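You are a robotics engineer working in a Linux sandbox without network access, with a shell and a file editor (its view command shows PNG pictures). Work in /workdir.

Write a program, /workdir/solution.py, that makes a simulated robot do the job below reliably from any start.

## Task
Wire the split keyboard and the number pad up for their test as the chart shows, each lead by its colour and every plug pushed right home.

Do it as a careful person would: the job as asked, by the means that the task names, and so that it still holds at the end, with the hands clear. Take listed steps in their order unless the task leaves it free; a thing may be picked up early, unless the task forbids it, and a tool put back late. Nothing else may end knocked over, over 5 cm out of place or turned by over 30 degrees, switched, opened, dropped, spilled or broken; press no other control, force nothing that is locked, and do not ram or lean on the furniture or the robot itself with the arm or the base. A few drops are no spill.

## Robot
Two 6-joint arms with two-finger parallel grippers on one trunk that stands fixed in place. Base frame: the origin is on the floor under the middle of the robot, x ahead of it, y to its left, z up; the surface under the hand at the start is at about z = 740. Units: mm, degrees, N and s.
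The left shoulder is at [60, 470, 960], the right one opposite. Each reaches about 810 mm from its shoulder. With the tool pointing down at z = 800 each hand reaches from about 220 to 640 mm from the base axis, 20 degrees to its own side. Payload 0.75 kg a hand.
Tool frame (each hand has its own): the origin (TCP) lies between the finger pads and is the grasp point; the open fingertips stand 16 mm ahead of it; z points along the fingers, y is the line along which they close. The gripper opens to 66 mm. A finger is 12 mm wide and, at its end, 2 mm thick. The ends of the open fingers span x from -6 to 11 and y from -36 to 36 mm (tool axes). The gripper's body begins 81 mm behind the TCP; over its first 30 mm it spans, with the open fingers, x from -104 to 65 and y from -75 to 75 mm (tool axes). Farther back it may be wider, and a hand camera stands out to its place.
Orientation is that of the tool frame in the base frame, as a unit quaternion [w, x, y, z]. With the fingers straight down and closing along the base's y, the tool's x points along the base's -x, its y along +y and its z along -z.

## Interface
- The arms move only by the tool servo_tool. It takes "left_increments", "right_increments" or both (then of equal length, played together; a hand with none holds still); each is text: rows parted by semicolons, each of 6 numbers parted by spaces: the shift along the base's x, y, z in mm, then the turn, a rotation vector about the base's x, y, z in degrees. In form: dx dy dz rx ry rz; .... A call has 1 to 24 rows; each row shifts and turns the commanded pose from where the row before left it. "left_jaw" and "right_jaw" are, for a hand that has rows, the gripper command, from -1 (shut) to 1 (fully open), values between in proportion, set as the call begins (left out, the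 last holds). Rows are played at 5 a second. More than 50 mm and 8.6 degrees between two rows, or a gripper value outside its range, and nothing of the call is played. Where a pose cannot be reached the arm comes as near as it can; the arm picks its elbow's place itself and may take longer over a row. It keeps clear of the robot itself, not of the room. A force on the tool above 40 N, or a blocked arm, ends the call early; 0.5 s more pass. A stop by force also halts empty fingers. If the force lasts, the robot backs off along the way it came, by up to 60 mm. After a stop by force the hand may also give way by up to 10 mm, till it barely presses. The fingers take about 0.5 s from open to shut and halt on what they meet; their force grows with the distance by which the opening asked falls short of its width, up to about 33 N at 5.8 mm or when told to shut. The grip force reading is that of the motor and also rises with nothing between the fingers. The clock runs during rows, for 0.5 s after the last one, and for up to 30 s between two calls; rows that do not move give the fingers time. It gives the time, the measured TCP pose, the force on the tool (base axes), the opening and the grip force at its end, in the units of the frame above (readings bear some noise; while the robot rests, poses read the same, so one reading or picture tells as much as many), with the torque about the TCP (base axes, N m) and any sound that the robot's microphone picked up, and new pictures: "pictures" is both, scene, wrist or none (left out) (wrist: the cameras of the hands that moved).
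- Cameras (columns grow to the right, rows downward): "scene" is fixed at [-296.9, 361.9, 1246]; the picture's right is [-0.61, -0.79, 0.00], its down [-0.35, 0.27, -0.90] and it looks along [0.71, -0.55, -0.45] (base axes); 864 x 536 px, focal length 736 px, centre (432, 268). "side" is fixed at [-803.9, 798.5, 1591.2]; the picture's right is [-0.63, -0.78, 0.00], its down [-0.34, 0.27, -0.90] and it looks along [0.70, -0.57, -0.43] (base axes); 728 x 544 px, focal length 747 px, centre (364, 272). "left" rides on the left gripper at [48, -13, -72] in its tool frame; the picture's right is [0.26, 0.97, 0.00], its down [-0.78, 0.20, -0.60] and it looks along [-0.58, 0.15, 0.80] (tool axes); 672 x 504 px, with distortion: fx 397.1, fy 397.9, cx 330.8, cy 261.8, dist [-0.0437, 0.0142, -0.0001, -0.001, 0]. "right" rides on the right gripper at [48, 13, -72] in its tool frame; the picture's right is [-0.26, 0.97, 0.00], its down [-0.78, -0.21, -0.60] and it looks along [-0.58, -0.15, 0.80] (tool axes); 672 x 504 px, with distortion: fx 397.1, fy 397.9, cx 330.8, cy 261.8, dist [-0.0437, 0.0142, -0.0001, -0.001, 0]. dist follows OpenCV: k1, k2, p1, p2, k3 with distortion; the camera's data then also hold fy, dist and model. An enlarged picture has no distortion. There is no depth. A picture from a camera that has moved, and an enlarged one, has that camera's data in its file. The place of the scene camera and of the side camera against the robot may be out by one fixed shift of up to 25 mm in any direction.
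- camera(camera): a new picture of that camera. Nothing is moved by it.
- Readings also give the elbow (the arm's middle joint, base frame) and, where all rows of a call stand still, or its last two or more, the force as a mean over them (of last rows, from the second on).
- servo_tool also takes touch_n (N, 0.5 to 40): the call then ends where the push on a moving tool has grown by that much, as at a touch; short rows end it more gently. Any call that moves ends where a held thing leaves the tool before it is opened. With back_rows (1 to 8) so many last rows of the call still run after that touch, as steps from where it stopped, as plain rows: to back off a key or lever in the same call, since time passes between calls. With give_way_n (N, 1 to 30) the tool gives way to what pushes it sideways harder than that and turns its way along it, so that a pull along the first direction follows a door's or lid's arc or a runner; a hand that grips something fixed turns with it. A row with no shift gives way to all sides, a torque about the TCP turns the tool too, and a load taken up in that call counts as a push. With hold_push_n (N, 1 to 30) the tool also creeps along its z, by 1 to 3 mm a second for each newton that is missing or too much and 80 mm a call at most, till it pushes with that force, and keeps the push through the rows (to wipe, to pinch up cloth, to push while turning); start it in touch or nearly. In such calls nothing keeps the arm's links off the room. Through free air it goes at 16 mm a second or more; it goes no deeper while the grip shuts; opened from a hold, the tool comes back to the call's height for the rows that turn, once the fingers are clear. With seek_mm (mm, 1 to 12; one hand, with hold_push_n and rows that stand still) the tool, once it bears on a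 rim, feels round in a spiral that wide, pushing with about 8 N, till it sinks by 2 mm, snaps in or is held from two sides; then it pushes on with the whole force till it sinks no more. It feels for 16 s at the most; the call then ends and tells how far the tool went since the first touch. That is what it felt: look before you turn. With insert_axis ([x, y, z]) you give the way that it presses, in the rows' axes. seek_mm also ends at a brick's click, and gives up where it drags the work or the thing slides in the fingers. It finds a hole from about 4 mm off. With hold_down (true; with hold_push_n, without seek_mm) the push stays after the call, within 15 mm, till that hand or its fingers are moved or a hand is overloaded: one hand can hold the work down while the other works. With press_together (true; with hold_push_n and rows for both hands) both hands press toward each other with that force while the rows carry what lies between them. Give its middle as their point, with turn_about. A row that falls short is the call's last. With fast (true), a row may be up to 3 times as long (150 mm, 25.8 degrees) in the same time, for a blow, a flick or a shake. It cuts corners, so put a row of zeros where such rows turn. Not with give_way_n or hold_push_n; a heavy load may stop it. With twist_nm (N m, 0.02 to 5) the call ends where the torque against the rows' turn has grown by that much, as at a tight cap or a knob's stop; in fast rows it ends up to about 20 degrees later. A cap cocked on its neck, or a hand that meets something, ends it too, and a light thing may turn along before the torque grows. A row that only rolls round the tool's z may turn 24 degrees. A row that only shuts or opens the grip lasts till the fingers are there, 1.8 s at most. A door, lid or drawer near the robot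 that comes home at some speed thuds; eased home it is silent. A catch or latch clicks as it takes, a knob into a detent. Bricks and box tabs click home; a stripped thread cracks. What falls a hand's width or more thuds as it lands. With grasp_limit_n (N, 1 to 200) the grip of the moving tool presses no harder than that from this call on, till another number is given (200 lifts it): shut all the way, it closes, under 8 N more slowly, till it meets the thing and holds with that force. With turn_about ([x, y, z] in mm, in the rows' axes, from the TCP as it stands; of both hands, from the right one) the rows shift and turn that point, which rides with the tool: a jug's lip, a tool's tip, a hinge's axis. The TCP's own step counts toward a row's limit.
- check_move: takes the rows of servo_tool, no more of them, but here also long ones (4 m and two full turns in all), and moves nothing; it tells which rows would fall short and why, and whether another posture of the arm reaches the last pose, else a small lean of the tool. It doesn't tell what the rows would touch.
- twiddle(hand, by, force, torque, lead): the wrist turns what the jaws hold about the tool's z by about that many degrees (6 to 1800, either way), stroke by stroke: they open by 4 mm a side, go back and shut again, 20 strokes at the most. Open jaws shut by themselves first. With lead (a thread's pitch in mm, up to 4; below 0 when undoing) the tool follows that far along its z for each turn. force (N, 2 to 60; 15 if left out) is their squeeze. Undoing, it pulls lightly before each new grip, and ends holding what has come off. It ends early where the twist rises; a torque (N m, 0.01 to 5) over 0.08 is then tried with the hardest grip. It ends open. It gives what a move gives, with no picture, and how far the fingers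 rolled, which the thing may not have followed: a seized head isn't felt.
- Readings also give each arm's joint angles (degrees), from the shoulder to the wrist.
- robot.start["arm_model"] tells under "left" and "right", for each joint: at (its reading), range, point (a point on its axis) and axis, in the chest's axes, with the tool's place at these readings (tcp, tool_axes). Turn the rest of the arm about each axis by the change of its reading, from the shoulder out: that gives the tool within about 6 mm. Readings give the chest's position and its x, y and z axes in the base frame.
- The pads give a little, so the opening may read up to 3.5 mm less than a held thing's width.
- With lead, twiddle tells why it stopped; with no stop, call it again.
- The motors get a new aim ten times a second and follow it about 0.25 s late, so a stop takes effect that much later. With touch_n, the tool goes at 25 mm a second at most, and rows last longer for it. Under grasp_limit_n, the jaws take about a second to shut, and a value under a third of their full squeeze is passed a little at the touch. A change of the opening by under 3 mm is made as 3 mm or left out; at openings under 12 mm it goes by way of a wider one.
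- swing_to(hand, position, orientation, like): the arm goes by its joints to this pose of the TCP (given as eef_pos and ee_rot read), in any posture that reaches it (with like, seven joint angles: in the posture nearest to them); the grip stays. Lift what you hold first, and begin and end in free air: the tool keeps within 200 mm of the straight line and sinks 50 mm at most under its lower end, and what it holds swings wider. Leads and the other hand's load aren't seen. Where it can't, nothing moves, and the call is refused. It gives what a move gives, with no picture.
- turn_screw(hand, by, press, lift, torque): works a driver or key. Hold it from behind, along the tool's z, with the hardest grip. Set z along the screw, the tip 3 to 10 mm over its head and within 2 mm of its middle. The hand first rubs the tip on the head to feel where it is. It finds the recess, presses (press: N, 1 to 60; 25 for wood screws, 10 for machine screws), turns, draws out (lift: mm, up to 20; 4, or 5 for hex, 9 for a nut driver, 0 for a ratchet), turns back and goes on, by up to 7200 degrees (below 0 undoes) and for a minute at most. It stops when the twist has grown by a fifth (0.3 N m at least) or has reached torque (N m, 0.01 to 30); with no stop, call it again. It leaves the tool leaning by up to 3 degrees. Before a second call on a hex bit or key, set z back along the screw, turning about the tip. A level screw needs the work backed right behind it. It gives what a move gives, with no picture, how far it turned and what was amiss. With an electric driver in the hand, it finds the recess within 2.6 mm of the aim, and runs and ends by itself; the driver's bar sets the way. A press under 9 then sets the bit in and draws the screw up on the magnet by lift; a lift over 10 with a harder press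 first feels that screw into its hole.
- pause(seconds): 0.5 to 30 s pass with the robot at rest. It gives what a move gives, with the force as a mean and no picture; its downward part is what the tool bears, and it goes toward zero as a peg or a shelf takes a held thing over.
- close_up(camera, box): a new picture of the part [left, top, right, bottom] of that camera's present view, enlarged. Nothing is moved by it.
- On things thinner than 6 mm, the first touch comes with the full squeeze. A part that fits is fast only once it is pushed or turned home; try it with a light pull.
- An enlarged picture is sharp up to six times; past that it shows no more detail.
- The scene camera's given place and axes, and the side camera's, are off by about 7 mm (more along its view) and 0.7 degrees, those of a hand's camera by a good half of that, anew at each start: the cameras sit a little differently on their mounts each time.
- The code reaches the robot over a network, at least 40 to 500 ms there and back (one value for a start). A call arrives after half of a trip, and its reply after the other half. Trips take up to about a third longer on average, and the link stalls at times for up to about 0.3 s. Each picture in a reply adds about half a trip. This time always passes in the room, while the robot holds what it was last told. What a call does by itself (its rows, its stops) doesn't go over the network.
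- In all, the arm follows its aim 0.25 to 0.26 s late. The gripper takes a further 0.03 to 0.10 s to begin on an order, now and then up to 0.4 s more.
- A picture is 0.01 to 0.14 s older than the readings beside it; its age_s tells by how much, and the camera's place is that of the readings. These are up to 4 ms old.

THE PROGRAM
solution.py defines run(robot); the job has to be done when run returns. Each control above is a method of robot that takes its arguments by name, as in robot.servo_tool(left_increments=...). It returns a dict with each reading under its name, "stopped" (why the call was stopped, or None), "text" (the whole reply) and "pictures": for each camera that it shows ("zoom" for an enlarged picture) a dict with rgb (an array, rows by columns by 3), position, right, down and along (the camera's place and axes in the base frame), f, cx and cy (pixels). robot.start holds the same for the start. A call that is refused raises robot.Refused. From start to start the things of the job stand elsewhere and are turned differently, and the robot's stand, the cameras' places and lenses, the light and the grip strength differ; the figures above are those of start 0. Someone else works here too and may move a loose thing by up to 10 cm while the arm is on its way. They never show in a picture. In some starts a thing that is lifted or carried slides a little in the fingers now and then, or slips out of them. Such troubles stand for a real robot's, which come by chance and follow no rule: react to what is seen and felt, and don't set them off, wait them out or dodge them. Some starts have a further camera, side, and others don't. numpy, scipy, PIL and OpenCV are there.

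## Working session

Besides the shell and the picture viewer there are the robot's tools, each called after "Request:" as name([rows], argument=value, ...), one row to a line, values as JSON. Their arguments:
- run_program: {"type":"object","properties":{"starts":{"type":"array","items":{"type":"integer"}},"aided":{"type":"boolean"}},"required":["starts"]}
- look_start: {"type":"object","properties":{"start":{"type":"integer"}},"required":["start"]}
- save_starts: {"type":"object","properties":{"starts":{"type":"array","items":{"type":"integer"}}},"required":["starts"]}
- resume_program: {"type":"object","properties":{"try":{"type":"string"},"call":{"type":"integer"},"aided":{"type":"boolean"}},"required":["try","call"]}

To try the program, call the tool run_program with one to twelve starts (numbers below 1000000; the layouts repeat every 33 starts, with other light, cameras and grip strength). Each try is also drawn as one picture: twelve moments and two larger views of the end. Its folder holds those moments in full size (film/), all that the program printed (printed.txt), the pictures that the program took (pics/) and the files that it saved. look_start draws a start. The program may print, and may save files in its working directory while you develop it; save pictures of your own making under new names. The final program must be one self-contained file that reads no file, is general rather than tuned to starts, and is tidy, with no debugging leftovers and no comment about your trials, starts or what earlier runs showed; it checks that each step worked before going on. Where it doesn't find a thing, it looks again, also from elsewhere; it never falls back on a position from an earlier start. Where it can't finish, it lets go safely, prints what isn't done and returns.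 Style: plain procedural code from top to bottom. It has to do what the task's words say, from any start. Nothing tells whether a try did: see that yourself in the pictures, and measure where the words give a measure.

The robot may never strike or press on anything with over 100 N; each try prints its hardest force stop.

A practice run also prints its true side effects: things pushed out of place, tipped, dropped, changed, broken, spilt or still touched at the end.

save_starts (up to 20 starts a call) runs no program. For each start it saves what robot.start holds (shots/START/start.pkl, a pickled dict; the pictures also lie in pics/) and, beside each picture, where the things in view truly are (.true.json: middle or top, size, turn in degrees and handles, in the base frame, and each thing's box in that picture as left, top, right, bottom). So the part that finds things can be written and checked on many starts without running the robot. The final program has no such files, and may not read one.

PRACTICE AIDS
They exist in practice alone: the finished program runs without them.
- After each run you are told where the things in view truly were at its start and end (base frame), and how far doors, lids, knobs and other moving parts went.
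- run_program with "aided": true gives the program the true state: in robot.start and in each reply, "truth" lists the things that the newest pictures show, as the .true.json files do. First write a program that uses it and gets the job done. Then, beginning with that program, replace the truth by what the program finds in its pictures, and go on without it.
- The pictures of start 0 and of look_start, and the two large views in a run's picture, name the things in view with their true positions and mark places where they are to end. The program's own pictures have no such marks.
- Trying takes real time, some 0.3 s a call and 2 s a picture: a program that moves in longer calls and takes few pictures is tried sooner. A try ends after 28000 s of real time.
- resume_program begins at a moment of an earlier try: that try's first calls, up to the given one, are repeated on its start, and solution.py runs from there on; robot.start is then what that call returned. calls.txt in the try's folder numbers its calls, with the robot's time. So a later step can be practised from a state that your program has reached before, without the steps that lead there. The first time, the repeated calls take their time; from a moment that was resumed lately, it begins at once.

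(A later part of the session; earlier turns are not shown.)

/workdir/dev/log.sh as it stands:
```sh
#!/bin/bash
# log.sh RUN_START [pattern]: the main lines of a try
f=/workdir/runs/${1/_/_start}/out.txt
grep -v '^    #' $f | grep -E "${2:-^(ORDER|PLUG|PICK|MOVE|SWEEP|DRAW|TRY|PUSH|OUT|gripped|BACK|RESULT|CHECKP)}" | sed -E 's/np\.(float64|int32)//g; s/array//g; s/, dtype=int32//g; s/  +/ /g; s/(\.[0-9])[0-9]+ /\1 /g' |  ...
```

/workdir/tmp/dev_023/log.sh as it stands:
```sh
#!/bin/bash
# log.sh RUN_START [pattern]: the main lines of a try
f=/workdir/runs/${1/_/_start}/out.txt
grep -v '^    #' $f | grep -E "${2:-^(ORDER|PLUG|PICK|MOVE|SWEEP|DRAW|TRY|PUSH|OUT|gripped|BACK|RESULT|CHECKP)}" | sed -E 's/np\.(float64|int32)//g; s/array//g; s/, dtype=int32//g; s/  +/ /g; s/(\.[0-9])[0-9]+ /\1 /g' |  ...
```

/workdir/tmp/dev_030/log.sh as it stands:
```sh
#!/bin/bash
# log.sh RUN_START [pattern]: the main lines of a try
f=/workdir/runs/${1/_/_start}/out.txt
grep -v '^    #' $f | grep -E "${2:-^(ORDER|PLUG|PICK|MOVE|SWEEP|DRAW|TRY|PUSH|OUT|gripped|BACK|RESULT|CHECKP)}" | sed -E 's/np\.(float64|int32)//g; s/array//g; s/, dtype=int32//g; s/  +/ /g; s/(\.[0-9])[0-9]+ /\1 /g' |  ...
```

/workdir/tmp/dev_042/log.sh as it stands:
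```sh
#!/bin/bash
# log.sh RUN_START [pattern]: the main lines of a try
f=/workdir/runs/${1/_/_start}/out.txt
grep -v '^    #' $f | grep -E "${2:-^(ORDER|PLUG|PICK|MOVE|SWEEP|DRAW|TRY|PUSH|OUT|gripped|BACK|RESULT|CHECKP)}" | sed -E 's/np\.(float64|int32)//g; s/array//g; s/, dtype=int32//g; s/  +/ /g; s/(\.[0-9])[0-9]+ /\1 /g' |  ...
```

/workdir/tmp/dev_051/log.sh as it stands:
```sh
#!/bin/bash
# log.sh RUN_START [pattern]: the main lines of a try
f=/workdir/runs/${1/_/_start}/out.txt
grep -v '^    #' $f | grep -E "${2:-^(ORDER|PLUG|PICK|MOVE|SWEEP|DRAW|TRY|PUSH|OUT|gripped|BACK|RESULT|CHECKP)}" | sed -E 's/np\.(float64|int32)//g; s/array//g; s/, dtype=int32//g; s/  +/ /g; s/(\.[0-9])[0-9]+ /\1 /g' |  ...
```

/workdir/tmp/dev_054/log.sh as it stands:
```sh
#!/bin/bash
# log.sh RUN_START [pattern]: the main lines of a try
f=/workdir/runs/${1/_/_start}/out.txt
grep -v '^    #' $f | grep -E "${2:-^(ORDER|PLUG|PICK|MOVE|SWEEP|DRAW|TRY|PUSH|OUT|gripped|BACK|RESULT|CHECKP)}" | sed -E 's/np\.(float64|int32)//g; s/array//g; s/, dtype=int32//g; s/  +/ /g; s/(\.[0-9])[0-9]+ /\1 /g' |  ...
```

Request:
run_program(starts=[406,439,444,446,447,448,449,450,453,455,459,461], aided=true)

```text
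start 406: the program ran to its end; ended at 1210 s after 669 calls; force stops 0; side effects: none; picture: runs/055_start406/film.png
truly, at the start (base frame, mm): red test lead middle [487.0, 119.0, 743.0]; red small jack plug middle [487.0, 273.0, 745.0], turned 0.0 degrees; red small jack plug middle [489.0, -35.0, 745.0], turned -180.0 degrees; blue test lead middle [359.0, 54.0, 742.0]; blue narrow usb plug middle [316.0, 290.0, 744.0], turned 10.0 degrees; blue wide usb plug middle [403.0, -184.0, 745.0], turned -170.0 degrees; yellow test lead middle [384.0, 127.0, 743.0]; yellow narrow usb plug middle [377.0, 292.0, 744.0], turned 2.0 degrees; yellow wide usb plug middle [390.0, -40.0, 745.0], turned -178.0 degrees; white test lead middle [473.0, -388.0, 743.0]; white large jack plug middle [477.0, -221.0, 747.0], turned -1.0 degrees; white large jack plug middle [471.0, -555.0, 747.0], turned 179.0 degrees; black test lead middle [317.0, -320.0, 743.0]; black power plug middle [337.0, -144.0, 746.0], turned -6.0 degrees; black power plug middle [298.0, -495.0, 746.0], turned 174.0 degrees; left keyboard half middle [546.0, 75.0, 785.0], turned 85.0 degrees
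truly, at the end (base frame, mm): red test lead middle [418.0, 156.0, 769.0]; red small jack plug middle [509.0, 185.0, 780.0], turned -90.0 degrees; red small jack plug middle [491.0, 111.0, 778.0], turned 92.0 degrees; blue test lead middle [384.0, -86.0, 759.0]; blue narrow usb plug middle [487.0, 41.0, 778.0], turned -90.0 degrees; blue wide usb plug middle [505.0, -206.0, 780.0], turned -90.0 degrees; yellow test lead middle [410.0, -117.0, 763.0]; yellow narrow usb plug middle [487.0, -62.0, 778.0], turned -92.0 degrees; yellow wide usb plug middle [505.0, -159.0, 780.0], turned -89.0 degrees; white test lead middle [433.0, -317.0, 760.0]; white large jack plug middle [516.0, -254.0, 780.0], turned -90.0 degrees; white large jack plug middle [516.0, -397.0, 780.0], turned -90.0 degrees; black test lead middle [423.0, -402.0, 765.0]; black power plug middle [506.0, -302.0, 780.0], turned -89.0 degrees; black power plug middle [505.0, -497.0, 780.0], turned -91.0 degrees; right keyboard half middle [573.0, 220.0, 786.0], turned 90.0 degrees

start 439: the program ran to its end; ended at 1105 s after 690 calls; force stops 0; side effects: none; picture: runs/055_start439/film.png
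truly, at the start (base frame, mm): red test lead middle [487.0, 119.0, 743.0]; red small jack plug middle [487.0, 273.0, 745.0], turned 0.0 degrees; red small jack plug middle [489.0, -35.0, 745.0], turned -180.0 degrees; blue test lead middle [359.0, 54.0, 742.0]; blue narrow usb plug middle [316.0, 290.0, 744.0], turned 10.0 degrees; blue wide usb plug middle [403.0, -184.0, 745.0], turned -170.0 degrees; yellow test lead middle [384.0, 127.0, 743.0]; yellow narrow usb plug middle [377.0, 292.0, 744.0], turned 2.0 degrees; yellow wide usb plug middle [390.0, -40.0, 745.0], turned -178.0 degrees; white test lead middle [473.0, -388.0, 743.0]; white large jack plug middle [477.0, -221.0, 747.0], turned -1.0 degrees; white large jack plug middle [471.0, -555.0, 747.0], turned 179.0 degrees; black test lead middle [317.0, -320.0, 743.0]; black power plug middle [337.0, -144.0, 746.0], turned -6.0 degrees; black power plug middle [298.0, -495.0, 746.0], turned 174.0 degrees; left keyboard half middle [546.0, 75.0, 785.0], turned 85.0 degrees
truly, at the end (base frame, mm): red test lead middle [431.0, 163.0, 762.0]; red small jack plug middle [509.0, 185.0, 780.0], turned -90.0 degrees; red small jack plug middle [491.0, 111.0, 778.0], turned 90.0 degrees; blue test lead middle [385.0, -80.0, 758.0]; blue narrow usb plug middle [487.0, 41.0, 778.0], turned -90.0 degrees; blue wide usb plug middle [505.0, -206.0, 780.0], turned -90.0 degrees; yellow test lead middle [410.0, -118.0, 763.0]; yellow narrow usb plug middle [487.0, -62.0, 778.0], turned -90.0 degrees; yellow wide usb plug middle [505.0, -158.0, 780.0], turned -90.0 degrees; white test lead middle [433.0, -318.0, 760.0]; white large jack plug middle [516.0, -254.0, 780.0], turned -90.0 degrees; white large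 jack plug middle [516.0, -397.0, 780.0], turned -91.0 degrees; black test lead middle [423.0, -402.0, 766.0]; black power plug middle [506.0, -302.0, 780.0], turned -89.0 degrees; black power plug middle [505.0, -497.0, 780.0], turned -91.0 degrees; right keyboard half middle [573.0, 220.0, 786.0], turned 90.0 degrees

start 444: the program ran to its end; ended at 950 s after 686 calls; force stops 0; side effects: none; picture: runs/055_start444/film.png
truly, at the start (base frame, mm): red test lead middle [433.0, 145.0, 743.0]; red small jack plug middle [458.0, 297.0, 745.0], turned -9.0 degrees; red small jack plug middle [410.0, -8.0, 745.0], turned 171.0 degrees; blue test lead middle [278.0, 63.0, 742.0]; blue narrow usb plug middle [259.0, 303.0, 744.0], turned 4.0 degrees; blue wide usb plug middle [296.0, -178.0, 745.0], turned -176.0 degrees; yellow test lead middle [315.0, 85.0, 743.0]; yellow narrow usb plug middle [309.0, 250.0, 744.0], turned 2.0 degrees; yellow wide usb plug middle [322.0, -82.0, 745.0], turned -178.0 degrees; white test lead middle [402.0, -313.0, 743.0]; white large jack plug middle [371.0, -149.0, 747.0], turned 11.0 degrees; white large jack plug middle [434.0, -477.0, 747.0], turned -169.0 degrees; black test lead middle [413.0, -411.0, 744.0]; black power plug middle [409.0, -235.0, 746.0], turned 2.0 degrees; black power plug middle [417.0, -587.0, 746.0], turned -179.0 degrees; left keyboard half middle [517.0, 81.0, 786.0], turned 93.0 degrees
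truly, at the end (base frame, mm): red test lead middle [366.0, 146.0, 767.0]; red small jack plug middle [441.0, 191.0, 778.0], turned -86.0 degrees; red small jack plug middle [459.0, 117.0, 780.0], turned -90.0 degrees; blue test lead middle [344.0, -81.0, 758.0]; blue narrow usb plug middle [455.0, 47.0, 780.0], turned -90.0 degrees; blue wide usb plug middle [455.0, -206.0, 780.0], turned -90.0 degrees; yellow test lead middle [368.0, -115.0, 764.0]; yellow narrow usb plug middle [455.0, -64.0, 780.0], turned -90.0 degrees; yellow wide usb plug middle [455.0, -158.0, 780.0], turned -90.0 degrees; white test lead middle [396.0, -311.0, 761.0]; white large jack plug middle [466.0, -254.0, 780.0], turned -90.0 degrees; white large jack plug middle [466.0, -397.0, 780.0], turned 90.0 degrees; black test lead middle [374.0, -402.0, 763.0]; black power plug middle [456.0, -302.0, 780.0], turned -90.0 degrees; black power plug middle [455.0, -497.0, 780.0], turned -91.0 degrees; right keyboard half middle [505.0, 226.0, 785.0], turned 90.0 degrees

start 446: the program ran to its end; ended at 947 s after 700 calls; force stops 0; side effects: none; picture: runs/055_start446/film.png
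truly, at the start (base frame, mm): red test lead middle [378.0, 146.0, 743.0]; red small jack plug middle [349.0, 297.0, 745.0], turned 11.0 degrees; red small jack plug middle [410.0, -5.0, 745.0], turned -169.0 degrees; blue test lead middle [255.0, -97.0, 742.0]; blue narrow usb plug middle [241.0, 143.0, 744.0], turned 3.0 degrees; blue wide usb plug middle [269.0, -338.0, 745.0], turned -177.0 degrees; yellow test lead middle [292.0, 38.0, 743.0]; yellow narrow usb plug middle [287.0, 204.0, 744.0], turned 2.0 degrees; yellow wide usb plug middle [297.0, -128.0, 745.0], turned -178.0 degrees; white test lead middle [392.0, -314.0, 743.0]; white large jack plug middle [394.0, -147.0, 747.0], turned 2.0 degrees; white large jack plug middle [354.0, -475.0, 747.0], turned 156.0 degrees; black test lead middle [427.0, -401.0, 743.0]; black power plug middle [459.0, -228.0, 746.0], turned -16.0 degrees; black power plug middle [428.0, -576.0, 746.0], turned -175.0 degrees; number pad middle [509.0, -60.0, 786.0], turned 90.0 degrees
truly, at the end (base frame, mm): red test lead middle [382.0, 155.0, 765.0]; red small jack plug middle [459.0, 179.0, 780.0], turned -90.0 degrees; red small jack plug middle [459.0, 108.0, 780.0], turned 89.0 degrees; blue test lead middle [342.0, -84.0, 758.0]; blue narrow usb plug middle [455.0, 38.0, 780.0], turned -90.0 degrees; blue wide usb plug middle [455.0, -206.0, 780.0], turned -90.0 degrees; yellow test lead middle [368.0, -118.0, 764.0]; yellow narrow usb plug middle [455.0, -70.0, 780.0], turned -91.0 degrees; yellow wide usb plug middle [455.0, -158.0, 780.0], turned -90.0 degrees; white test lead middle [376.0, -322.0, 771.0]; white large jack plug middle [466.0, -254.0, 780.0], turned -90.0 degrees; white large jack plug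 middle [466.0, -397.0, 780.0], turned -89.0 degrees; black test lead middle [374.0, -398.0, 768.0]; black power plug middle [456.0, -302.0, 780.0], turned 90.0 degrees; black power plug middle [456.0, -497.0, 780.0], turned 90.0 degrees; right keyboard half middle [523.0, 214.0, 786.0], turned 90.0 degrees

start 447: the program ran to its end; ended at 967 s after 683 calls; force stops 0; side effects: none; picture: runs/055_start447/film.png
truly, at the start (base frame, mm): red test lead middle [504.0, 119.0, 743.0]; red small jack plug middle [498.0, 273.0, 745.0], turned 2.0 degrees; red small jack plug middle [510.0, -35.0, 745.0], turned -178.0 degrees; blue test lead middle [315.0, -105.0, 742.0]; blue narrow usb plug middle [334.0, 135.0, 744.0], turned -4.0 degrees; blue wide usb plug middle [296.0, -346.0, 745.0], turned 176.0 degrees; yellow test lead middle [381.0, 115.0, 743.0]; yellow narrow usb plug middle [317.0, 268.0, 744.0], turned 23.0 degrees; yellow wide usb plug middle [445.0, -38.0, 745.0], turned -157.0 degrees; white test lead middle [467.0, -287.0, 743.0]; white large jack plug middle [460.0, -120.0, 747.0], turned 2.0 degrees; white large jack plug middle [475.0, -453.0, 747.0], turned -177.0 degrees; black test lead middle [359.0, -371.0, 743.0]; black power plug middle [344.0, -195.0, 746.0], turned 5.0 degrees; black power plug middle [375.0, -547.0, 746.0], turned -175.0 degrees; left keyboard half middle [570.0, 70.0, 786.0], turned 91.0 degrees
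truly, at the end (base frame, mm): red test lead middle [437.0, 147.0, 766.0]; red small jack plug middle [509.0, 185.0, 780.0], turned -90.0 degrees; red small jack plug middle [509.0, 105.0, 780.0], turned 89.0 degrees; blue test lead middle [392.0, -85.0, 758.0]; blue narrow usb plug middle [505.0, 35.0, 780.0], turned -90.0 degrees; blue wide usb plug middle [506.0, -206.0, 780.0], turned -90.0 degrees; yellow test lead middle [419.0, -116.0, 762.0]; yellow narrow usb plug middle [505.0, -67.0, 780.0], turned -90.0 degrees; yellow wide usb plug middle [505.0, -158.0, 780.0], turned -90.0 degrees; white test lead middle [439.0, -313.0, 760.0]; white large jack plug middle [516.0, -254.0, 780.0], turned -90.0 degrees; white large jack plug middle [516.0, -397.0, 780.0], turned 94.0 degrees; black test lead middle [424.0, -400.0, 765.0]; black power plug middle [506.0, -302.0, 780.0], turned -90.0 degrees; black power plug middle [506.0, -497.0, 780.0], turned -91.0 degrees; right keyboard half middle [573.0, 220.0, 786.0], turned 90.0 degrees

start 448: the program ran to its end; ended at 1160 s after 746 calls; force stops 0; side effects: none; picture: runs/055_start448/film.png
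truly, at the start (base frame, mm): red test lead middle [439.0, 130.0, 743.0]; red small jack plug middle [441.0, 284.0, 745.0], turned -1.0 degrees; red small jack plug middle [438.0, -24.0, 745.0], turned 180.0 degrees; blue test lead middle [292.0, 52.0, 742.0]; blue narrow usb plug middle [280.0, 292.0, 744.0], turned 3.0 degrees; blue wide usb plug middle [303.0, -189.0, 745.0], turned -177.0 degrees; yellow test lead middle [375.0, 132.0, 743.0]; yellow narrow usb plug middle [387.0, 297.0, 744.0], turned -4.0 degrees; yellow wide usb plug middle [362.0, -34.0, 745.0], turned 176.0 degrees; white test lead middle [438.0, -275.0, 743.0]; white large jack plug middle [441.0, -108.0, 747.0], turned -1.0 degrees; white large jack plug middle [438.0, -442.0, 747.0], turned 180.0 degrees; black test lead middle [303.0, -387.0, 743.0]; black power plug middle [349.0, -217.0, 746.0], turned -15.0 degrees; black power plug middle [257.0, -558.0, 746.0], turned 165.0 degrees; left keyboard half middle [522.0, 75.0, 786.0], turned 90.0 degrees
truly, at the end (base frame, mm): red test lead middle [386.0, 141.0, 768.0]; red small jack plug middle [459.0, 178.0, 780.0], turned -90.0 degrees; red small jack plug middle [459.0, 110.0, 780.0], turned 90.0 degrees; blue test lead middle [343.0, -83.0, 758.0]; blue narrow usb plug middle [455.0, 40.0, 780.0], turned -90.0 degrees; blue wide usb plug middle [455.0, -206.0, 780.0], turned -90.0 degrees; yellow test lead middle [368.0, -111.0, 763.0]; yellow narrow usb plug middle [455.0, -58.0, 780.0], turned -90.0 degrees; yellow wide usb plug middle [455.0, -158.0, 780.0], turned -90.0 degrees; white test lead middle [388.0, -314.0, 760.0]; white large jack plug middle [466.0, -254.0, 780.0], turned -90.0 degrees; white large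 jack plug middle [466.0, -397.0, 780.0], turned -91.0 degrees; black test lead middle [374.0, -402.0, 764.0]; black power plug middle [456.0, -302.0, 780.0], turned -90.0 degrees; black power plug middle [456.0, -497.0, 780.0], turned -90.0 degrees; right keyboard half middle [523.0, 212.0, 786.0], turned 90.0 degrees

start 449: the program ran to its end; ended at 830 s after 636 calls; force stops 1, the hardest at 41 N; side effects: none; picture: runs/055_start449/film.png
truly, at the start (base frame, mm): red test lead middle [370.0, 129.0, 743.0]; red small jack plug middle [368.0, 283.0, 745.0], turned 1.0 degrees; red small jack plug middle [373.0, -25.0, 745.0], turned -179.0 degrees; blue test lead middle [271.0, 15.0, 742.0]; blue narrow usb plug middle [273.0, 255.0, 744.0], turned 0.0 degrees; blue wide usb plug middle [269.0, -227.0, 745.0], turned 180.0 degrees; yellow test lead middle [333.0, 31.0, 743.0]; yellow narrow usb plug middle [356.0, 195.0, 744.0], turned -8.0 degrees; yellow wide usb plug middle [311.0, -134.0, 745.0], turned 172.0 degrees; white test lead middle [393.0, -279.0, 743.0]; white large jack plug middle [421.0, -114.0, 747.0], turned -10.0 degrees; white large jack plug middle [367.0, -444.0, 747.0], turned 171.0 degrees; black test lead middle [330.0, -393.0, 743.0]; black power plug middle [362.0, -219.0, 746.0], turned -11.0 degrees; black power plug middle [298.0, -566.0, 746.0], turned 170.0 degrees; left keyboard half middle [522.0, 75.0, 786.0], turned 90.0 degrees
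truly, at the end (base frame, mm): red test lead middle [397.0, 169.0, 762.0]; red small jack plug middle [459.0, 190.0, 780.0], turned -90.0 degrees; red small jack plug middle [459.0, 110.0, 780.0], turned 89.0 degrees; blue test lead middle [343.0, -83.0, 758.0]; blue narrow usb plug middle [455.0, 40.0, 780.0], turned -90.0 degrees; blue wide usb plug middle [455.0, -206.0, 780.0], turned -90.0 degrees; yellow test lead middle [368.0, -117.0, 762.0]; yellow narrow usb plug middle [455.0, -71.0, 780.0], turned -90.0 degrees; yellow wide usb plug middle [455.0, -158.0, 780.0], turned -90.0 degrees; white test lead middle [378.0, -320.0, 767.0]; white large jack plug middle [466.0, -254.0, 780.0], turned -90.0 degrees; white large jack plug middle [466.0, -397.0, 780.0], turned -90.0 degrees; black test lead middle [374.0, -402.0, 764.0]; black power plug middle [456.0, -302.0, 780.0], turned -89.0 degrees; black power plug middle [456.0, -497.0, 780.0], turned -90.0 degrees; right keyboard half middle [523.0, 225.0, 786.0], turned 90.0 degrees

start 450: the program ran to its end; ended at 992 s after 698 calls; force stops 0; side effects: none; picture: runs/055_start450/film.png
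truly, at the start (base frame, mm): red test lead middle [426.0, 59.0, 743.0]; red small jack plug middle [401.0, 211.0, 745.0], turned 10.0 degrees; red small jack plug middle [453.0, -93.0, 745.0], turned -170.0 degrees; blue test lead middle [293.0, -134.0, 742.0]; blue narrow usb plug middle [304.0, 105.0, 744.0], turned -2.0 degrees; blue wide usb plug middle [284.0, -375.0, 745.0], turned 178.0 degrees; yellow test lead middle [324.0, 54.0, 743.0]; yellow narrow usb plug middle [324.0, 220.0, 744.0], turned -4.0 degrees; yellow wide usb plug middle [306.0, -111.0, 745.0], turned 164.0 degrees; white test lead middle [422.0, -342.0, 743.0]; white large jack plug middle [407.0, -175.0, 747.0], turned 5.0 degrees; white large jack plug middle [439.0, -508.0, 747.0], turned -175.0 degrees; black test lead middle [332.0, -267.0, 743.0]; black power plug middle [372.0, -95.0, 746.0], turned -13.0 degrees; black power plug middle [294.0, -440.0, 746.0], turned 167.0 degrees; left keyboard half middle [514.0, 74.0, 786.0], turned 85.0 degrees
truly, at the end (base frame, mm): red test lead middle [384.0, 157.0, 762.0]; red small jack plug middle [458.0, 188.0, 780.0], turned -88.0 degrees; red small jack plug middle [459.0, 109.0, 780.0], turned 90.0 degrees; blue test lead middle [342.0, -83.0, 758.0]; blue narrow usb plug middle [455.0, 39.0, 779.0], turned -90.0 degrees; blue wide usb plug middle [456.0, -206.0, 780.0], turned -90.0 degrees; yellow test lead middle [368.0, -117.0, 762.0]; yellow narrow usb plug middle [455.0, -73.0, 780.0], turned -90.0 degrees; yellow wide usb plug middle [455.0, -158.0, 780.0], turned -90.0 degrees; white test lead middle [377.0, -320.0, 768.0]; white large jack plug middle [466.0, -254.0, 780.0], turned -90.0 degrees; white large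 jack plug middle [466.0, -397.0, 780.0], turned -91.0 degrees; black test lead middle [374.0, -402.0, 765.0]; black power plug middle [456.0, -302.0, 780.0], turned -90.0 degrees; black power plug middle [456.0, -497.0, 780.0], turned -91.0 degrees; right keyboard half middle [521.0, 225.0, 786.0], turned 92.0 degrees

start 453: the program ran to its end; ended at 873 s after 629 calls; force stops 0; side effects: none; picture: runs/055_start453/film.png
truly, at the start (base frame, mm): red test lead middle [396.0, 92.0, 743.0]; red small jack plug middle [432.0, 242.0, 745.0], turned -13.0 degrees; red small jack plug middle [361.0, -58.0, 745.0], turned 167.0 degrees; blue test lead middle [288.0, -47.0, 745.0]; blue narrow usb plug middle [269.0, 191.0, 744.0], turned 2.0 degrees; blue wide usb plug middle [360.0, -268.0, 747.0], turned -144.0 degrees; yellow test lead middle [331.0, 76.0, 743.0]; yellow narrow usb plug middle [357.0, 239.0, 744.0], turned -9.0 degrees; yellow wide usb plug middle [305.0, -89.0, 745.0], turned 171.0 degrees; white test lead middle [288.0, -340.0, 743.0]; white large jack plug middle [332.0, -179.0, 747.0], turned -16.0 degrees; white large jack plug middle [269.0, -503.0, 747.0], turned 178.0 degrees; black test lead middle [380.0, -448.0, 743.0]; black power plug middle [425.0, -277.0, 746.0], turned -14.0 degrees; black power plug middle [336.0, -619.0, 746.0], turned 166.0 degrees; left keyboard half middle [522.0, 25.0, 786.0], turned 90.0 degrees
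truly, at the end (base frame, mm): red test lead middle [376.0, 98.0, 767.0]; red small jack plug middle [459.0, 133.0, 780.0], turned -90.0 degrees; red small jack plug middle [459.0, 60.0, 780.0], turned 90.0 degrees; blue test lead middle [343.0, -128.0, 758.0]; blue narrow usb plug middle [455.0, -10.0, 780.0], turned -90.0 degrees; blue wide usb plug middle [455.0, -256.0, 780.0], turned -90.0 degrees; yellow test lead middle [368.0, -164.0, 764.0]; yellow narrow usb plug middle [455.0, -115.0, 780.0], turned -91.0 degrees; yellow wide usb plug middle [455.0, -208.0, 780.0], turned -90.0 degrees; white test lead middle [381.0, -371.0, 761.0]; white large jack plug middle [466.0, -304.0, 780.0], turned -90.0 degrees; white large jack plug middle [466.0, -447.0, 780.0], turned -90.0 degrees; black test lead middle [376.0, -456.0, 762.0]; black power plug middle [456.0, -352.0, 780.0], turned -90.0 degrees; black power plug middle [456.0, -547.0, 780.0], turned -91.0 degrees; right keyboard half middle [523.0, 168.0, 786.0], turned 90.0 degrees

start 455: the program ran to its end; ended at 892 s after 693 calls; force stops 0; side effects: none; picture: runs/055_start455/film.png
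truly, at the start (base frame, mm): red test lead middle [383.0, 111.0, 743.0]; red small jack plug middle [422.0, 260.0, 745.0], turned -15.0 degrees; red small jack plug middle [345.0, -38.0, 745.0], turned 166.0 degrees; blue test lead middle [324.0, -86.0, 742.0]; blue narrow usb plug middle [381.0, 147.0, 744.0], turned -22.0 degrees; blue wide usb plug middle [288.0, -325.0, 745.0], turned 172.0 degrees; yellow test lead middle [330.0, 64.0, 743.0]; yellow narrow usb plug middle [355.0, 227.0, 744.0], turned -12.0 degrees; yellow wide usb plug middle [304.0, -100.0, 745.0], turned 171.0 degrees; white test lead middle [393.0, -307.0, 743.0]; white large jack plug middle [376.0, -140.0, 747.0], turned 6.0 degrees; white large jack plug middle [413.0, -472.0, 747.0], turned -174.0 degrees; black test lead middle [387.0, -415.0, 744.0]; black power plug middle [426.0, -242.0, 746.0], turned -13.0 degrees; black power plug middle [347.0, -587.0, 746.0], turned 167.0 degrees; left keyboard half middle [522.0, 75.0, 786.0], turned 90.0 degrees
truly, at the end (base frame, mm): red test lead middle [376.0, 152.0, 765.0]; red small jack plug middle [459.0, 187.0, 780.0], turned -90.0 degrees; red small jack plug middle [459.0, 110.0, 780.0], turned 90.0 degrees; blue test lead middle [343.0, -80.0, 758.0]; blue narrow usb plug middle [455.0, 40.0, 780.0], turned -90.0 degrees; blue wide usb plug middle [456.0, -206.0, 780.0], turned -90.0 degrees; yellow test lead middle [369.0, -115.0, 762.0]; yellow narrow usb plug middle [455.0, -65.0, 780.0], turned -90.0 degrees; yellow wide usb plug middle [455.0, -158.0, 780.0], turned -90.0 degrees; white test lead middle [396.0, -317.0, 769.0]; white large jack plug middle [466.0, -254.0, 780.0], turned -90.0 degrees; white large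 jack plug middle [466.0, -397.0, 780.0], turned 90.0 degrees; black test lead middle [375.0, -401.0, 764.0]; black power plug middle [456.0, -302.0, 780.0], turned -90.0 degrees; black power plug middle [456.0, -497.0, 780.0], turned -91.0 degrees; right keyboard half middle [523.0, 222.0, 786.0], turned 90.0 degrees

start 459: the program ran to its end; ended at 1127 s after 733 calls; force stops 0; side effects: none; picture: runs/055_start459/film.png
truly, at the start (base frame, mm): red test lead middle [361.0, 13.0, 743.0]; red small jack plug middle [405.0, 160.0, 745.0], turned -17.0 degrees; red small jack plug middle [318.0, -135.0, 745.0], turned 164.0 degrees; blue test lead middle [216.0, 21.0, 742.0]; blue narrow usb plug middle [230.0, 261.0, 744.0], turned -3.0 degrees; blue wide usb plug middle [203.0, -220.0, 745.0], turned 177.0 degrees; yellow test lead middle [275.0, 119.0, 743.0]; yellow narrow usb plug middle [267.0, 284.0, 744.0], turned 3.0 degrees; yellow wide usb plug middle [283.0, -47.0, 745.0], turned -177.0 degrees; white test lead middle [364.0, -386.0, 743.0]; white large jack plug middle [326.0, -223.0, 747.0], turned 13.0 degrees; white large jack plug middle [403.0, -548.0, 747.0], turned -167.0 degrees; black test lead middle [249.0, -294.0, 743.0]; black power plug middle [240.0, -117.0, 746.0], turned 3.0 degrees; black power plug middle [259.0, -470.0, 746.0], turned -177.0 degrees; left keyboard half middle [453.0, 74.0, 786.0], turned 84.0 degrees
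truly, at the end (base frame, mm): red test lead middle [317.0, 149.0, 764.0]; red small jack plug middle [391.0, 192.0, 778.0], turned -90.0 degrees; red small jack plug middle [409.0, 108.0, 780.0], turned 92.0 degrees; blue test lead middle [293.0, -89.0, 758.0]; blue narrow usb plug middle [405.0, 38.0, 780.0], turned -90.0 degrees; blue wide usb plug middle [405.0, -206.0, 780.0], turned -90.0 degrees; yellow test lead middle [318.0, -115.0, 763.0]; yellow narrow usb plug middle [405.0, -65.0, 780.0], turned -90.0 degrees; yellow wide usb plug middle [405.0, -158.0, 780.0], turned -90.0 degrees; white test lead middle [327.0, -319.0, 769.0]; white large jack plug middle [416.0, -254.0, 780.0], turned -90.0 degrees; white large jack plug middle [416.0, -397.0, 780.0], turned 90.0 degrees; black test lead middle [323.0, -403.0, 767.0]; black power plug middle [406.0, -302.0, 780.0], turned -89.0 degrees; black power plug middle [405.0, -497.0, 780.0], turned -90.0 degrees; right keyboard half middle [455.0, 227.0, 785.0], turned 90.0 degrees

start 461: the program ran to its end; ended at 1110 s after 746 calls; force stops 1, the hardest at 40 N; side effects: none; picture: runs/055_start461/film.png
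truly, at the start (base frame, mm): red test lead middle [384.0, 127.0, 744.0]; red small jack plug middle [405.0, 271.0, 745.0], turned 11.0 degrees; red small jack plug middle [353.0, -17.0, 745.0], turned -177.0 degrees; blue test lead middle [272.0, 54.0, 742.0]; blue narrow usb plug middle [256.0, 294.0, 744.0], turned 4.0 degrees; blue wide usb plug middle [289.0, -186.0, 745.0], turned -176.0 degrees; yellow test lead middle [379.0, 118.0, 743.0]; yellow narrow usb plug middle [363.0, 283.0, 744.0], turned -1.0 degrees; yellow wide usb plug middle [394.0, -47.0, 745.0], turned 177.0 degrees; white test lead middle [419.0, -382.0, 743.0]; white large jack plug middle [425.0, -215.0, 747.0], turned -2.0 degrees; white large jack plug middle [415.0, -549.0, 747.0], turned 178.0 degrees; black test lead middle [244.0, -293.0, 743.0]; black power plug middle [246.0, -116.0, 746.0], turned 0.0 degrees; black power plug middle [243.0, -470.0, 746.0], turned 180.0 degrees; left keyboard half middle [499.0, 76.0, 785.0], turned 88.0 degrees
truly, at the end (base frame, mm): red test lead middle [367.0, 158.0, 770.0]; red small jack plug middle [459.0, 188.0, 780.0], turned -91.0 degrees; red small jack plug middle [441.0, 111.0, 778.0], turned 89.0 degrees; blue test lead middle [334.0, -87.0, 757.0]; blue narrow usb plug middle [437.0, 41.0, 778.0], turned -90.0 degrees; blue wide usb plug middle [455.0, -206.0, 780.0], turned -90.0 degrees; yellow test lead middle [376.0, -93.0, 762.0]; yellow narrow usb plug middle [437.0, -73.0, 778.0], turned -90.0 degrees; yellow wide usb plug middle [455.0, -158.0, 780.0], turned -90.0 degrees; white test lead middle [383.0, -321.0, 760.0]; white large jack plug middle [466.0, -254.0, 780.0], turned -90.0 degrees; white large jack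 plug middle [466.0, -397.0, 780.0], turned -90.0 degrees; black test lead middle [374.0, -403.0, 765.0]; black power plug middle [456.0, -302.0, 780.0], turned -90.0 degrees; black power plug middle [456.0, -497.0, 780.0], turned -91.0 degrees; right keyboard half middle [523.0, 223.0, 786.0], turned 90.0 degrees
```

```bash
cd /workdir; cp tmp/solution_054.py solution.py; python - <<'E'
import difflib
def load(p):
    rows=[l.split() for l in open(p)]
    t=[0]+[float(r[1]) for r in rows]
    return [r[3][:2] for r in rows],[b-a for a,b in zip(t,t[1:])],t[1:]
a,da,ta=load('runs/054_start406/calls.txt'); b,db,tb=load('runs/055_start406/calls.txt')
# runs of servo calls between pictures
def groups(k):
    out=[];n=0
    for i,x in enumerate(k):
        if x=='se': n+=1
        elif n: out.append((i+1,n)); n=0
    return out
ga,gb=groups(a),groups(b)
print(' '.join(f'{i}:{n}' for i,n in ga if n>3)); print(); print(' '.join(f'{i}:{n}' for i,n in gb if n>3))
E
dev/log.sh 055_406 '^(CHECKP)' | head -10 | tr '\n' ';'
```

```text
24:7 36:8 54:10 129:5 163:24 181:6 205:14 230:15 241:7 250:4 270:18 297:15 307:6 336:19 361:15 370:5 394:14 426:16 437:6 462:15 477:5 503:16 521:5 531:4 547:14 571:14 588:13 598:6 607:4 624:15 640:6 663:13

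24:7 36:8 54:10 134:6 160:16 179:6 205:16 231:16 241:6 267:16 295:16 304:5 329:15 353:14 363:6 389:16 419:14 430:6 439:4 456:15 472:6 496:14 514:5 523:4 539:14 562:13 572:6 594:12 609:5 634:15
CHECKPOINT 119 black supply;CHECKPOINT 161 black tester;CHECKPOINT 206 white tester;CHECKPOINT 268 white microphone;CHECKPOINT 330 yellow tester;CHECKPOINT 390 yellow number pad;CHECKPOINT 457 blue tester;CHECKPOINT 497 blue left half;CHECKPOINT 540 red right half;CHECKPOINT 595 red left half;
```

```bash
cd /workdir; sed -n '136,166p' runs/054_start406/calls.txt | awk '{printf "%s:%.1f%s ", $1, $2-p, ($4=="servo_tool"?"":"c"); p=$2}'; cat > solution.py <<'E'
def run(robot):
    print(robot.start['text'])
E
```

```text
136:257.9 137:0.6c 138:0.8c 139:2.2 140:1.6 141:2.1 142:1.6 143:1.5 144:1.5 145:1.4 146:1.6 147:1.6 148:1.7 149:1.7 150:1.8 151:1.4 152:1.4 153:1.5 154:1.7 155:1.6 156:1.8 157:1.9 158:1.4 159:1.5 160:1.5 161:2.2 162:1.6 163:0.6c 164:0.8c 165:3.0 166:0.5c 
```

Request:
resume_program(try="054_start406", call=162)

```text
start 406: the program ran to its end; ended at 299 s after 0 calls; force stops 2, the hardest at 52 N; side effects: none; picture: runs/056_start406/film.png
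truly, at the start (base frame, mm): red test lead middle [487.0, 119.0, 743.0]; red small jack plug middle [487.0, 273.0, 745.0], turned 0.0 degrees; red small jack plug middle [489.0, -35.0, 745.0], turned -180.0 degrees; blue test lead middle [359.0, 54.0, 742.0]; blue narrow usb plug middle [316.0, 290.0, 744.0], turned 10.0 degrees; blue wide usb plug middle [403.0, -184.0, 745.0], turned -170.0 degrees; yellow test lead middle [384.0, 127.0, 743.0]; yellow narrow usb plug middle [377.0, 292.0, 744.0], turned 2.0 degrees; yellow wide usb plug middle [390.0, -40.0, 745.0], turned -178.0 degrees; white test lead middle [473.0, -388.0, 743.0]; white large jack plug middle [477.0, -221.0, 747.0], turned -1.0 degrees; white large jack plug middle [471.0, -555.0, 747.0], turned 179.0 degrees; black test lead middle [317.0, -320.0, 743.0]; black power plug middle [337.0, -144.0, 746.0], turned -6.0 degrees; black power plug middle [298.0, -495.0, 746.0], turned 174.0 degrees; left keyboard half middle [546.0, 75.0, 785.0], turned 85.0 degrees
truly, at the end (base frame, mm): red test lead middle [487.0, 119.0, 743.0]; red small jack plug middle [487.0, 273.0, 745.0], turned 0.0 degrees; red small jack plug middle [489.0, -35.0, 745.0], turned -180.0 degrees; blue test lead middle [359.0, 54.0, 742.0]; blue narrow usb plug middle [316.0, 290.0, 744.0], turned 10.0 degrees; blue wide usb plug middle [403.0, -184.0, 745.0], turned -170.0 degrees; yellow test lead middle [384.0, 127.0, 743.0]; yellow narrow usb plug middle [377.0, 292.0, 744.0], turned 2.0 degrees; yellow wide usb plug middle [390.0, -40.0, 745.0], turned -178.0 degrees; white test lead middle [473.0, -388.0, 743.0]; white large jack plug middle [477.0, -221.0, 747.0], turned -1.0 degrees; white large jack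 plug middle [471.0, -555.0, 747.0], turned 179.0 degrees; black test lead middle [394.0, -389.0, 755.0]; black power plug middle [334.0, -226.0, 746.0], turned 14.0 degrees; black power plug middle [505.0, -497.0, 780.0], turned -90.0 degrees; right keyboard half middle [573.0, 220.0, 786.0], turned 90.0 degrees
time: 299.1
left_eef_pos: [277.6, 329.5, 1007.2]
left_ee_rot: [-0.003, -0.001, 1.0, -0.004]
left_force: [0.6, -0.6, 0.9]
left_ft_torque: [0.02, 0.02, -0.02]
left_width: 65.9
left_grasp_force: 0.2
left_joint angles: [32.4, -17.9, 0.0, 118.8, 0.6, 79.2, 32.4]
left_elbow: [29.9, 488.9, 1264.2]
right_eef_pos: [471.5, -499.0, 872.7]
right_ee_rot: [0.191, -0.018, 0.981, -0.012]
right_force: [9.1, -1.1, -1.2]
right_ft_torque: [0.05, 0.14, 0.09]
right_width: 65.7
right_grasp_force: 0.1
right_joint angles: [-4.3, 8.9, 0.0, 120.3, 1.3, 28.9, -7.6]
right_elbow: [165.0, -477.9, 1247.0]
right joints allow a turn about the tool's z of: [180.0, -170.0]
chest position: [0.1, -0.1, 959.8]
chest axes: [[1.0, 0.0, 0.0], [0.0, 1.0, 0.0], [0.0, 0.0, 1.0]]
stops so far: 3, the hardest at 52 N
```

```bash
cd /workdir; cat > solution.py <<'E'
def run(robot):
    print('\n'.join(l for l in robot.start['text'].split('\n') if not l.startswith(('left', 'chest', 'right_joint', 'right_elbow', 'right joints'))))
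E
```

```text
(no output)
```

Request:
resume_program(try="054_start406", call=150)

```text
start 406: the program ran to its end; ended at 280 s after 0 calls; force stops 2, the hardest at 52 N; side effects: tr black lead b is still touched; picture: runs/057_start406/film.png
truly, at the start (base frame, mm): red test lead middle [487.0, 119.0, 743.0]; red small jack plug middle [487.0, 273.0, 745.0], turned 0.0 degrees; red small jack plug middle [489.0, -35.0, 745.0], turned -180.0 degrees; blue test lead middle [359.0, 54.0, 742.0]; blue narrow usb plug middle [316.0, 290.0, 744.0], turned 10.0 degrees; blue wide usb plug middle [403.0, -184.0, 745.0], turned -170.0 degrees; yellow test lead middle [384.0, 127.0, 743.0]; yellow narrow usb plug middle [377.0, 292.0, 744.0], turned 2.0 degrees; yellow wide usb plug middle [390.0, -40.0, 745.0], turned -178.0 degrees; white test lead middle [473.0, -388.0, 743.0]; white large jack plug middle [477.0, -221.0, 747.0], turned -1.0 degrees; white large jack plug middle [471.0, -555.0, 747.0], turned 179.0 degrees; black test lead middle [317.0, -320.0, 743.0]; black power plug middle [337.0, -144.0, 746.0], turned -6.0 degrees; black power plug middle [298.0, -495.0, 746.0], turned 174.0 degrees; left keyboard half middle [546.0, 75.0, 785.0], turned 85.0 degrees
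truly, at the end (base frame, mm): red test lead middle [487.0, 119.0, 743.0]; red small jack plug middle [487.0, 273.0, 745.0], turned 0.0 degrees; red small jack plug middle [489.0, -35.0, 745.0], turned -180.0 degrees; blue test lead middle [359.0, 54.0, 742.0]; blue narrow usb plug middle [316.0, 290.0, 744.0], turned 10.0 degrees; blue wide usb plug middle [403.0, -184.0, 745.0], turned -170.0 degrees; yellow test lead middle [384.0, 127.0, 743.0]; yellow narrow usb plug middle [377.0, 292.0, 744.0], turned 2.0 degrees; yellow wide usb plug middle [390.0, -40.0, 745.0], turned -178.0 degrees; white test lead middle [473.0, -388.0, 743.0]; white large jack plug middle [477.0, -221.0, 747.0], turned -1.0 degrees; white large jack plug middle [471.0, -555.0, 747.0], turned 179.0 degrees; black test lead middle [387.0, -388.0, 754.0]; black power plug middle [333.0, -223.0, 746.0], turned 13.0 degrees; black power plug middle [494.0, -498.0, 779.0], turned -90.0 degrees; right keyboard half middle [573.0, 220.0, 786.0], turned 90.0 degrees
time: 279.6
right_eef_pos: [491.9, -499.3, 791.9]
right_ee_rot: [0.177, -0.01, 0.983, 0.038]
right_force: [-7.5, 1.1, 3.3]
right_ft_torque: [0.03, -0.07, -0.04]
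right_width: 10.5
right_grasp_force: 33.4
stops so far: 3, the hardest at 52 N
```

Request:
resume_program(try="054_start406", call=136)

```text
start 406: the program ran to its end; ended at 258 s after 0 calls; force stops 2, the hardest at 52 N; side effects: tr black lead b is still touched; picture: runs/058_start406/film.png
truly, at the start (base frame, mm): red test lead middle [487.0, 119.0, 743.0]; red small jack plug middle [487.0, 273.0, 745.0], turned 0.0 degrees; red small jack plug middle [489.0, -35.0, 745.0], turned -180.0 degrees; blue test lead middle [359.0, 54.0, 742.0]; blue narrow usb plug middle [316.0, 290.0, 744.0], turned 10.0 degrees; blue wide usb plug middle [403.0, -184.0, 745.0], turned -170.0 degrees; yellow test lead middle [384.0, 127.0, 743.0]; yellow narrow usb plug middle [377.0, 292.0, 744.0], turned 2.0 degrees; yellow wide usb plug middle [390.0, -40.0, 745.0], turned -178.0 degrees; white test lead middle [473.0, -388.0, 743.0]; white large jack plug middle [477.0, -221.0, 747.0], turned -1.0 degrees; white large jack plug middle [471.0, -555.0, 747.0], turned 179.0 degrees; black test lead middle [317.0, -320.0, 743.0]; black power plug middle [337.0, -144.0, 746.0], turned -6.0 degrees; black power plug middle [298.0, -495.0, 746.0], turned 174.0 degrees; left keyboard half middle [546.0, 75.0, 785.0], turned 85.0 degrees
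truly, at the end (base frame, mm): red test lead middle [487.0, 119.0, 743.0]; red small jack plug middle [487.0, 273.0, 745.0], turned 0.0 degrees; red small jack plug middle [489.0, -35.0, 745.0], turned -180.0 degrees; blue test lead middle [359.0, 54.0, 742.0]; blue narrow usb plug middle [316.0, 290.0, 744.0], turned 10.0 degrees; blue wide usb plug middle [403.0, -184.0, 745.0], turned -170.0 degrees; yellow test lead middle [384.0, 127.0, 743.0]; yellow narrow usb plug middle [377.0, 292.0, 744.0], turned 2.0 degrees; yellow wide usb plug middle [390.0, -40.0, 745.0], turned -178.0 degrees; white test lead middle [473.0, -388.0, 743.0]; white large jack plug middle [477.0, -221.0, 747.0], turned -1.0 degrees; white large jack plug middle [471.0, -555.0, 747.0], turned 179.0 degrees; black test lead middle [380.0, -381.0, 754.0]; black power plug middle [331.0, -214.0, 746.0], turned 12.0 degrees; black power plug middle [483.0, -491.0, 780.0], turned -90.0 degrees; right keyboard half middle [573.0, 220.0, 786.0], turned 90.0 degrees
time: 257.9
right_eef_pos: [481.5, -492.2, 793.8]
right_ee_rot: [0.184, -0.013, 0.982, 0.036]
right_force: [8.9, 0.8, -3.4]
right_ft_torque: [0.05, 0.13, 0.03]
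right_width: 10.5
right_grasp_force: 33.4
stops so far: 3, the hardest at 52 N
```

```bash
cd /workdir; for r in 054 055; do sed -n '112,137p' runs/${r}_start406/calls.txt | awk '{printf "%s:%.1f%s ", $1, $2-p, ($4=="servo_tool"?"":"c"); p=$2}'; echo; done; awk '/CHECKPOINT 119/{p=1} p' runs/055_start406/out.txt | head -32 | cut -c1-140
```

```text
112:212.8c 113:3.0 114:0.5c 115:1.1c 116:2.7 117:0.5c 118:0.9c 119:3.0 120:0.6c 121:1.0c 122:5.9 123:0.5c 124:1.9 125:2.9 126:1.7 127:2.0 128:1.9 129:0.7c 130:4.8 131:1.7 132:0.6c 133:0.9c 134:2.4 135:2.0 136:1.9 137:0.6c 
112:209.1c 113:1.0c 114:3.7 115:0.5c 116:0.9c 117:2.9 118:0.5c 119:0.9c 120:2.7 121:0.6c 122:1.0c 123:3.0 124:0.5c 125:1.1c 126:5.9 127:0.5c 128:2.0 129:1.4 130:3.1 131:1.5 132:2.2 133:2.0 134:0.5c 135:4.9 136:1.7 137:0.5c 
CHECKPOINT 119 black supply
    #120 r 6 at [ 466.85 -492.51  872.12] aim [ 2.49 -4.55 -2.84] F [ 9. -2. -3.] w 65.90  t222/357
again supply OUT [ 0.12  0.09  0.26  0.02 -0.    0.03] 15 15 
OUT None 0
    #123 r 8 at [ 283.23 -490.62  884.65] aim [  1.17 -10.39 -18.6 ] F [0. 0. 4.] w 65.90  t227/362
down on black [ 292.59 -493.17  751.18] 130 [(0.7, array([1, 0], dtype=int32)), (0.38, array([-50, 106], dtype=int32)), (0.36, array([ 3, 28
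   fit black power [ 292.79 -493.26  750.34] -95.53 roll 0.76 0.85 [0.73, 0.28, 0.18]
PLUG black power [ 292.79 -493.26  750.34] -95.53 roll 0.76 supply room 219.72 T[337.0, -144.0, 746.0]/-6.0/90 [298.0, -495.0, 746.0]/174.0/
PICK right {'behind': 17.0, 'tilt': 20.0, 'lean': 0.0, 'turned': 0.0, 'width': 11.9, 'opening': 24.9, 'aside': 0.0, 'squeeze': 0.0}
    #126 r 22 at [ 294.59 -476.59  794.02] aim [  1.72  -1.89 -17.9 ] F [1. 0. 3.] w 44.90  t234/371
   fit black power [ 292.97 -494.97  745.38] -95.57 roll 1.35 0.76 [0.76, 0.64, 0.58, 0.08]
    #128 r 2 at [ 292.57 -489.41  771.39] aim [  1.55  -3.83 -15.44] F [1. 2. 4.] w 25.00  t237/375
    #129 r 2 at [ 295.94 -489.73  775.79] aim [  9.51  -2.34 -11.73] F [-2.  1. -6.] w 25.00  t238/377
    #130 r 10 at [ 296.42 -490.63  758.  ] aim [ -1.79  -0.73 -21.14] F [-3.  2. 19.] w 25.00  t241/379
down [-0.07  3.05 -0.94 -0.42  0.12 -0.24]
    #131 r 2 at [ 295.37 -490.82  758.78] aim [  7.63  -0.75 -12.54] F [-1.  1. -5.] w 25.00  t243/381
    #132 r 4 at [ 295.87 -490.92  759.28] aim [  7.13  -0.65 -13.04] F [-1.  0.  0.] w 10.50  t245/384
gripped 10.50 True [-12.87  -2.66  18.13   1.2   14.89  -0.68]
    #133 r 5 at [ 297.49 -490.86  825.32] aim [  6.27  -1.22 -10.01] F [-0. -1. -7.] w 10.50  t247/388
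held [-13.21  -0.29  16.65   0.15  16.65  -0.58] 0.86
    #135 r 17 at [ 456.13 -487.39  804.72] aim [ 8.21 -8.2  -8.7 ] F [-7.  0.  3.] w 10.50  t252/400
carried [-2.08  2.09 -0.01]
    #136 r 3 at [ 470.53 -489.82  791.8 ] aim [ 7.97 -9.32 -7.57] F [-7.  2.  2.] w 10.50  t254/403
held [-13.24  -0.26  16.97  -0.17  15.6   -0.31] 0.77
face [ 1.2  -0.44 -1.36  0.02 -0.1  -0.01] 4 4 wwwm 0.09 
    #139 r 5 at [ 489.47 -486.66  791.46] aim [ 9.67 -4.53 -7.01] F [-12.  -0.   4.] w 10.50  t258/411
    #140 r 4 at [ 489.78 -486.24  791.67] aim [12.63 -5.05  1.58] F [-2. -3. -1.] w 10.50  t260/413
touch [ 0.17  8.44 -0.5 ] [ 0.17 -2.91 -0.5 ] [-2.1 -2.8 -1.3]
    #141 r 4 at [ 475.02 -490.05  791.69] aim [  3.31 -11.86  -3.53] F [ 9.  0. -4.] w 10.50  t262/417
held [-13.22  -0.19  16.97  -0.47  15.63  -0.04] 0.78
face [-0.01 -0.15  0.37 -0.02  0.01  0.02] 4 4 wwwm 0.09 
    #144 r 4 at [ 487.63 -494.36  793.  ] aim [  6.01 -12.98  -8.17] F [-8.  1.  1.] w 10.50  t265/426
```

Request:
resume_program(try="054_start406", call=125)

```text
start 406: the program ran to its end; ended at 238 s after 0 calls; force stops 1, the hardest at 40 N; side effects: none; picture: runs/059_start406/film.png
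truly, at the start (base frame, mm): red test lead middle [487.0, 119.0, 743.0]; red small jack plug middle [487.0, 273.0, 745.0], turned 0.0 degrees; red small jack plug middle [489.0, -35.0, 745.0], turned -180.0 degrees; blue test lead middle [359.0, 54.0, 742.0]; blue narrow usb plug middle [316.0, 290.0, 744.0], turned 10.0 degrees; blue wide usb plug middle [403.0, -184.0, 745.0], turned -170.0 degrees; yellow test lead middle [384.0, 127.0, 743.0]; yellow narrow usb plug middle [377.0, 292.0, 744.0], turned 2.0 degrees; yellow wide usb plug middle [390.0, -40.0, 745.0], turned -178.0 degrees; white test lead middle [473.0, -388.0, 743.0]; white large jack plug middle [477.0, -221.0, 747.0], turned -1.0 degrees; white large jack plug middle [471.0, -555.0, 747.0], turned 179.0 degrees; black test lead middle [317.0, -320.0, 743.0]; black power plug middle [337.0, -144.0, 746.0], turned -6.0 degrees; black power plug middle [298.0, -495.0, 746.0], turned 174.0 degrees; left keyboard half middle [546.0, 75.0, 785.0], turned 85.0 degrees
truly, at the end (base frame, mm): red test lead middle [487.0, 119.0, 743.0]; red small jack plug middle [487.0, 273.0, 745.0], turned 0.0 degrees; red small jack plug middle [489.0, -35.0, 745.0], turned -180.0 degrees; blue test lead middle [359.0, 54.0, 742.0]; blue narrow usb plug middle [316.0, 290.0, 744.0], turned 10.0 degrees; blue wide usb plug middle [403.0, -184.0, 745.0], turned -170.0 degrees; yellow test lead middle [384.0, 127.0, 743.0]; yellow narrow usb plug middle [377.0, 292.0, 744.0], turned 2.0 degrees; yellow wide usb plug middle [390.0, -40.0, 745.0], turned -178.0 degrees; white test lead middle [473.0, -388.0, 743.0]; white large jack plug middle [477.0, -221.0, 747.0], turned -1.0 degrees; white large jack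 plug middle [471.0, -555.0, 747.0], turned 179.0 degrees; black test lead middle [317.0, -320.0, 743.0]; black power plug middle [337.0, -144.0, 746.0], turned -6.0 degrees; black power plug middle [298.0, -495.0, 746.0], turned 174.0 degrees; right keyboard half middle [573.0, 220.0, 786.0], turned 90.0 degrees
time: 237.3
right_eef_pos: [295.6, -489.3, 757.1]
right_ee_rot: [0.123, 0.717, 0.675, -0.121]
right_force: [-0.6, 3.4, 7.5]
right_ft_torque: [0.07, 0.05, 0.08]
right_width: 23.9
right_grasp_force: 0.1
stops so far: 2, the hardest at 40 N
stopped in row 7 (right hand): the force on the tool passed its limit at 40 N (the readings are from after the stop); the commanded pose is now the measured one
```

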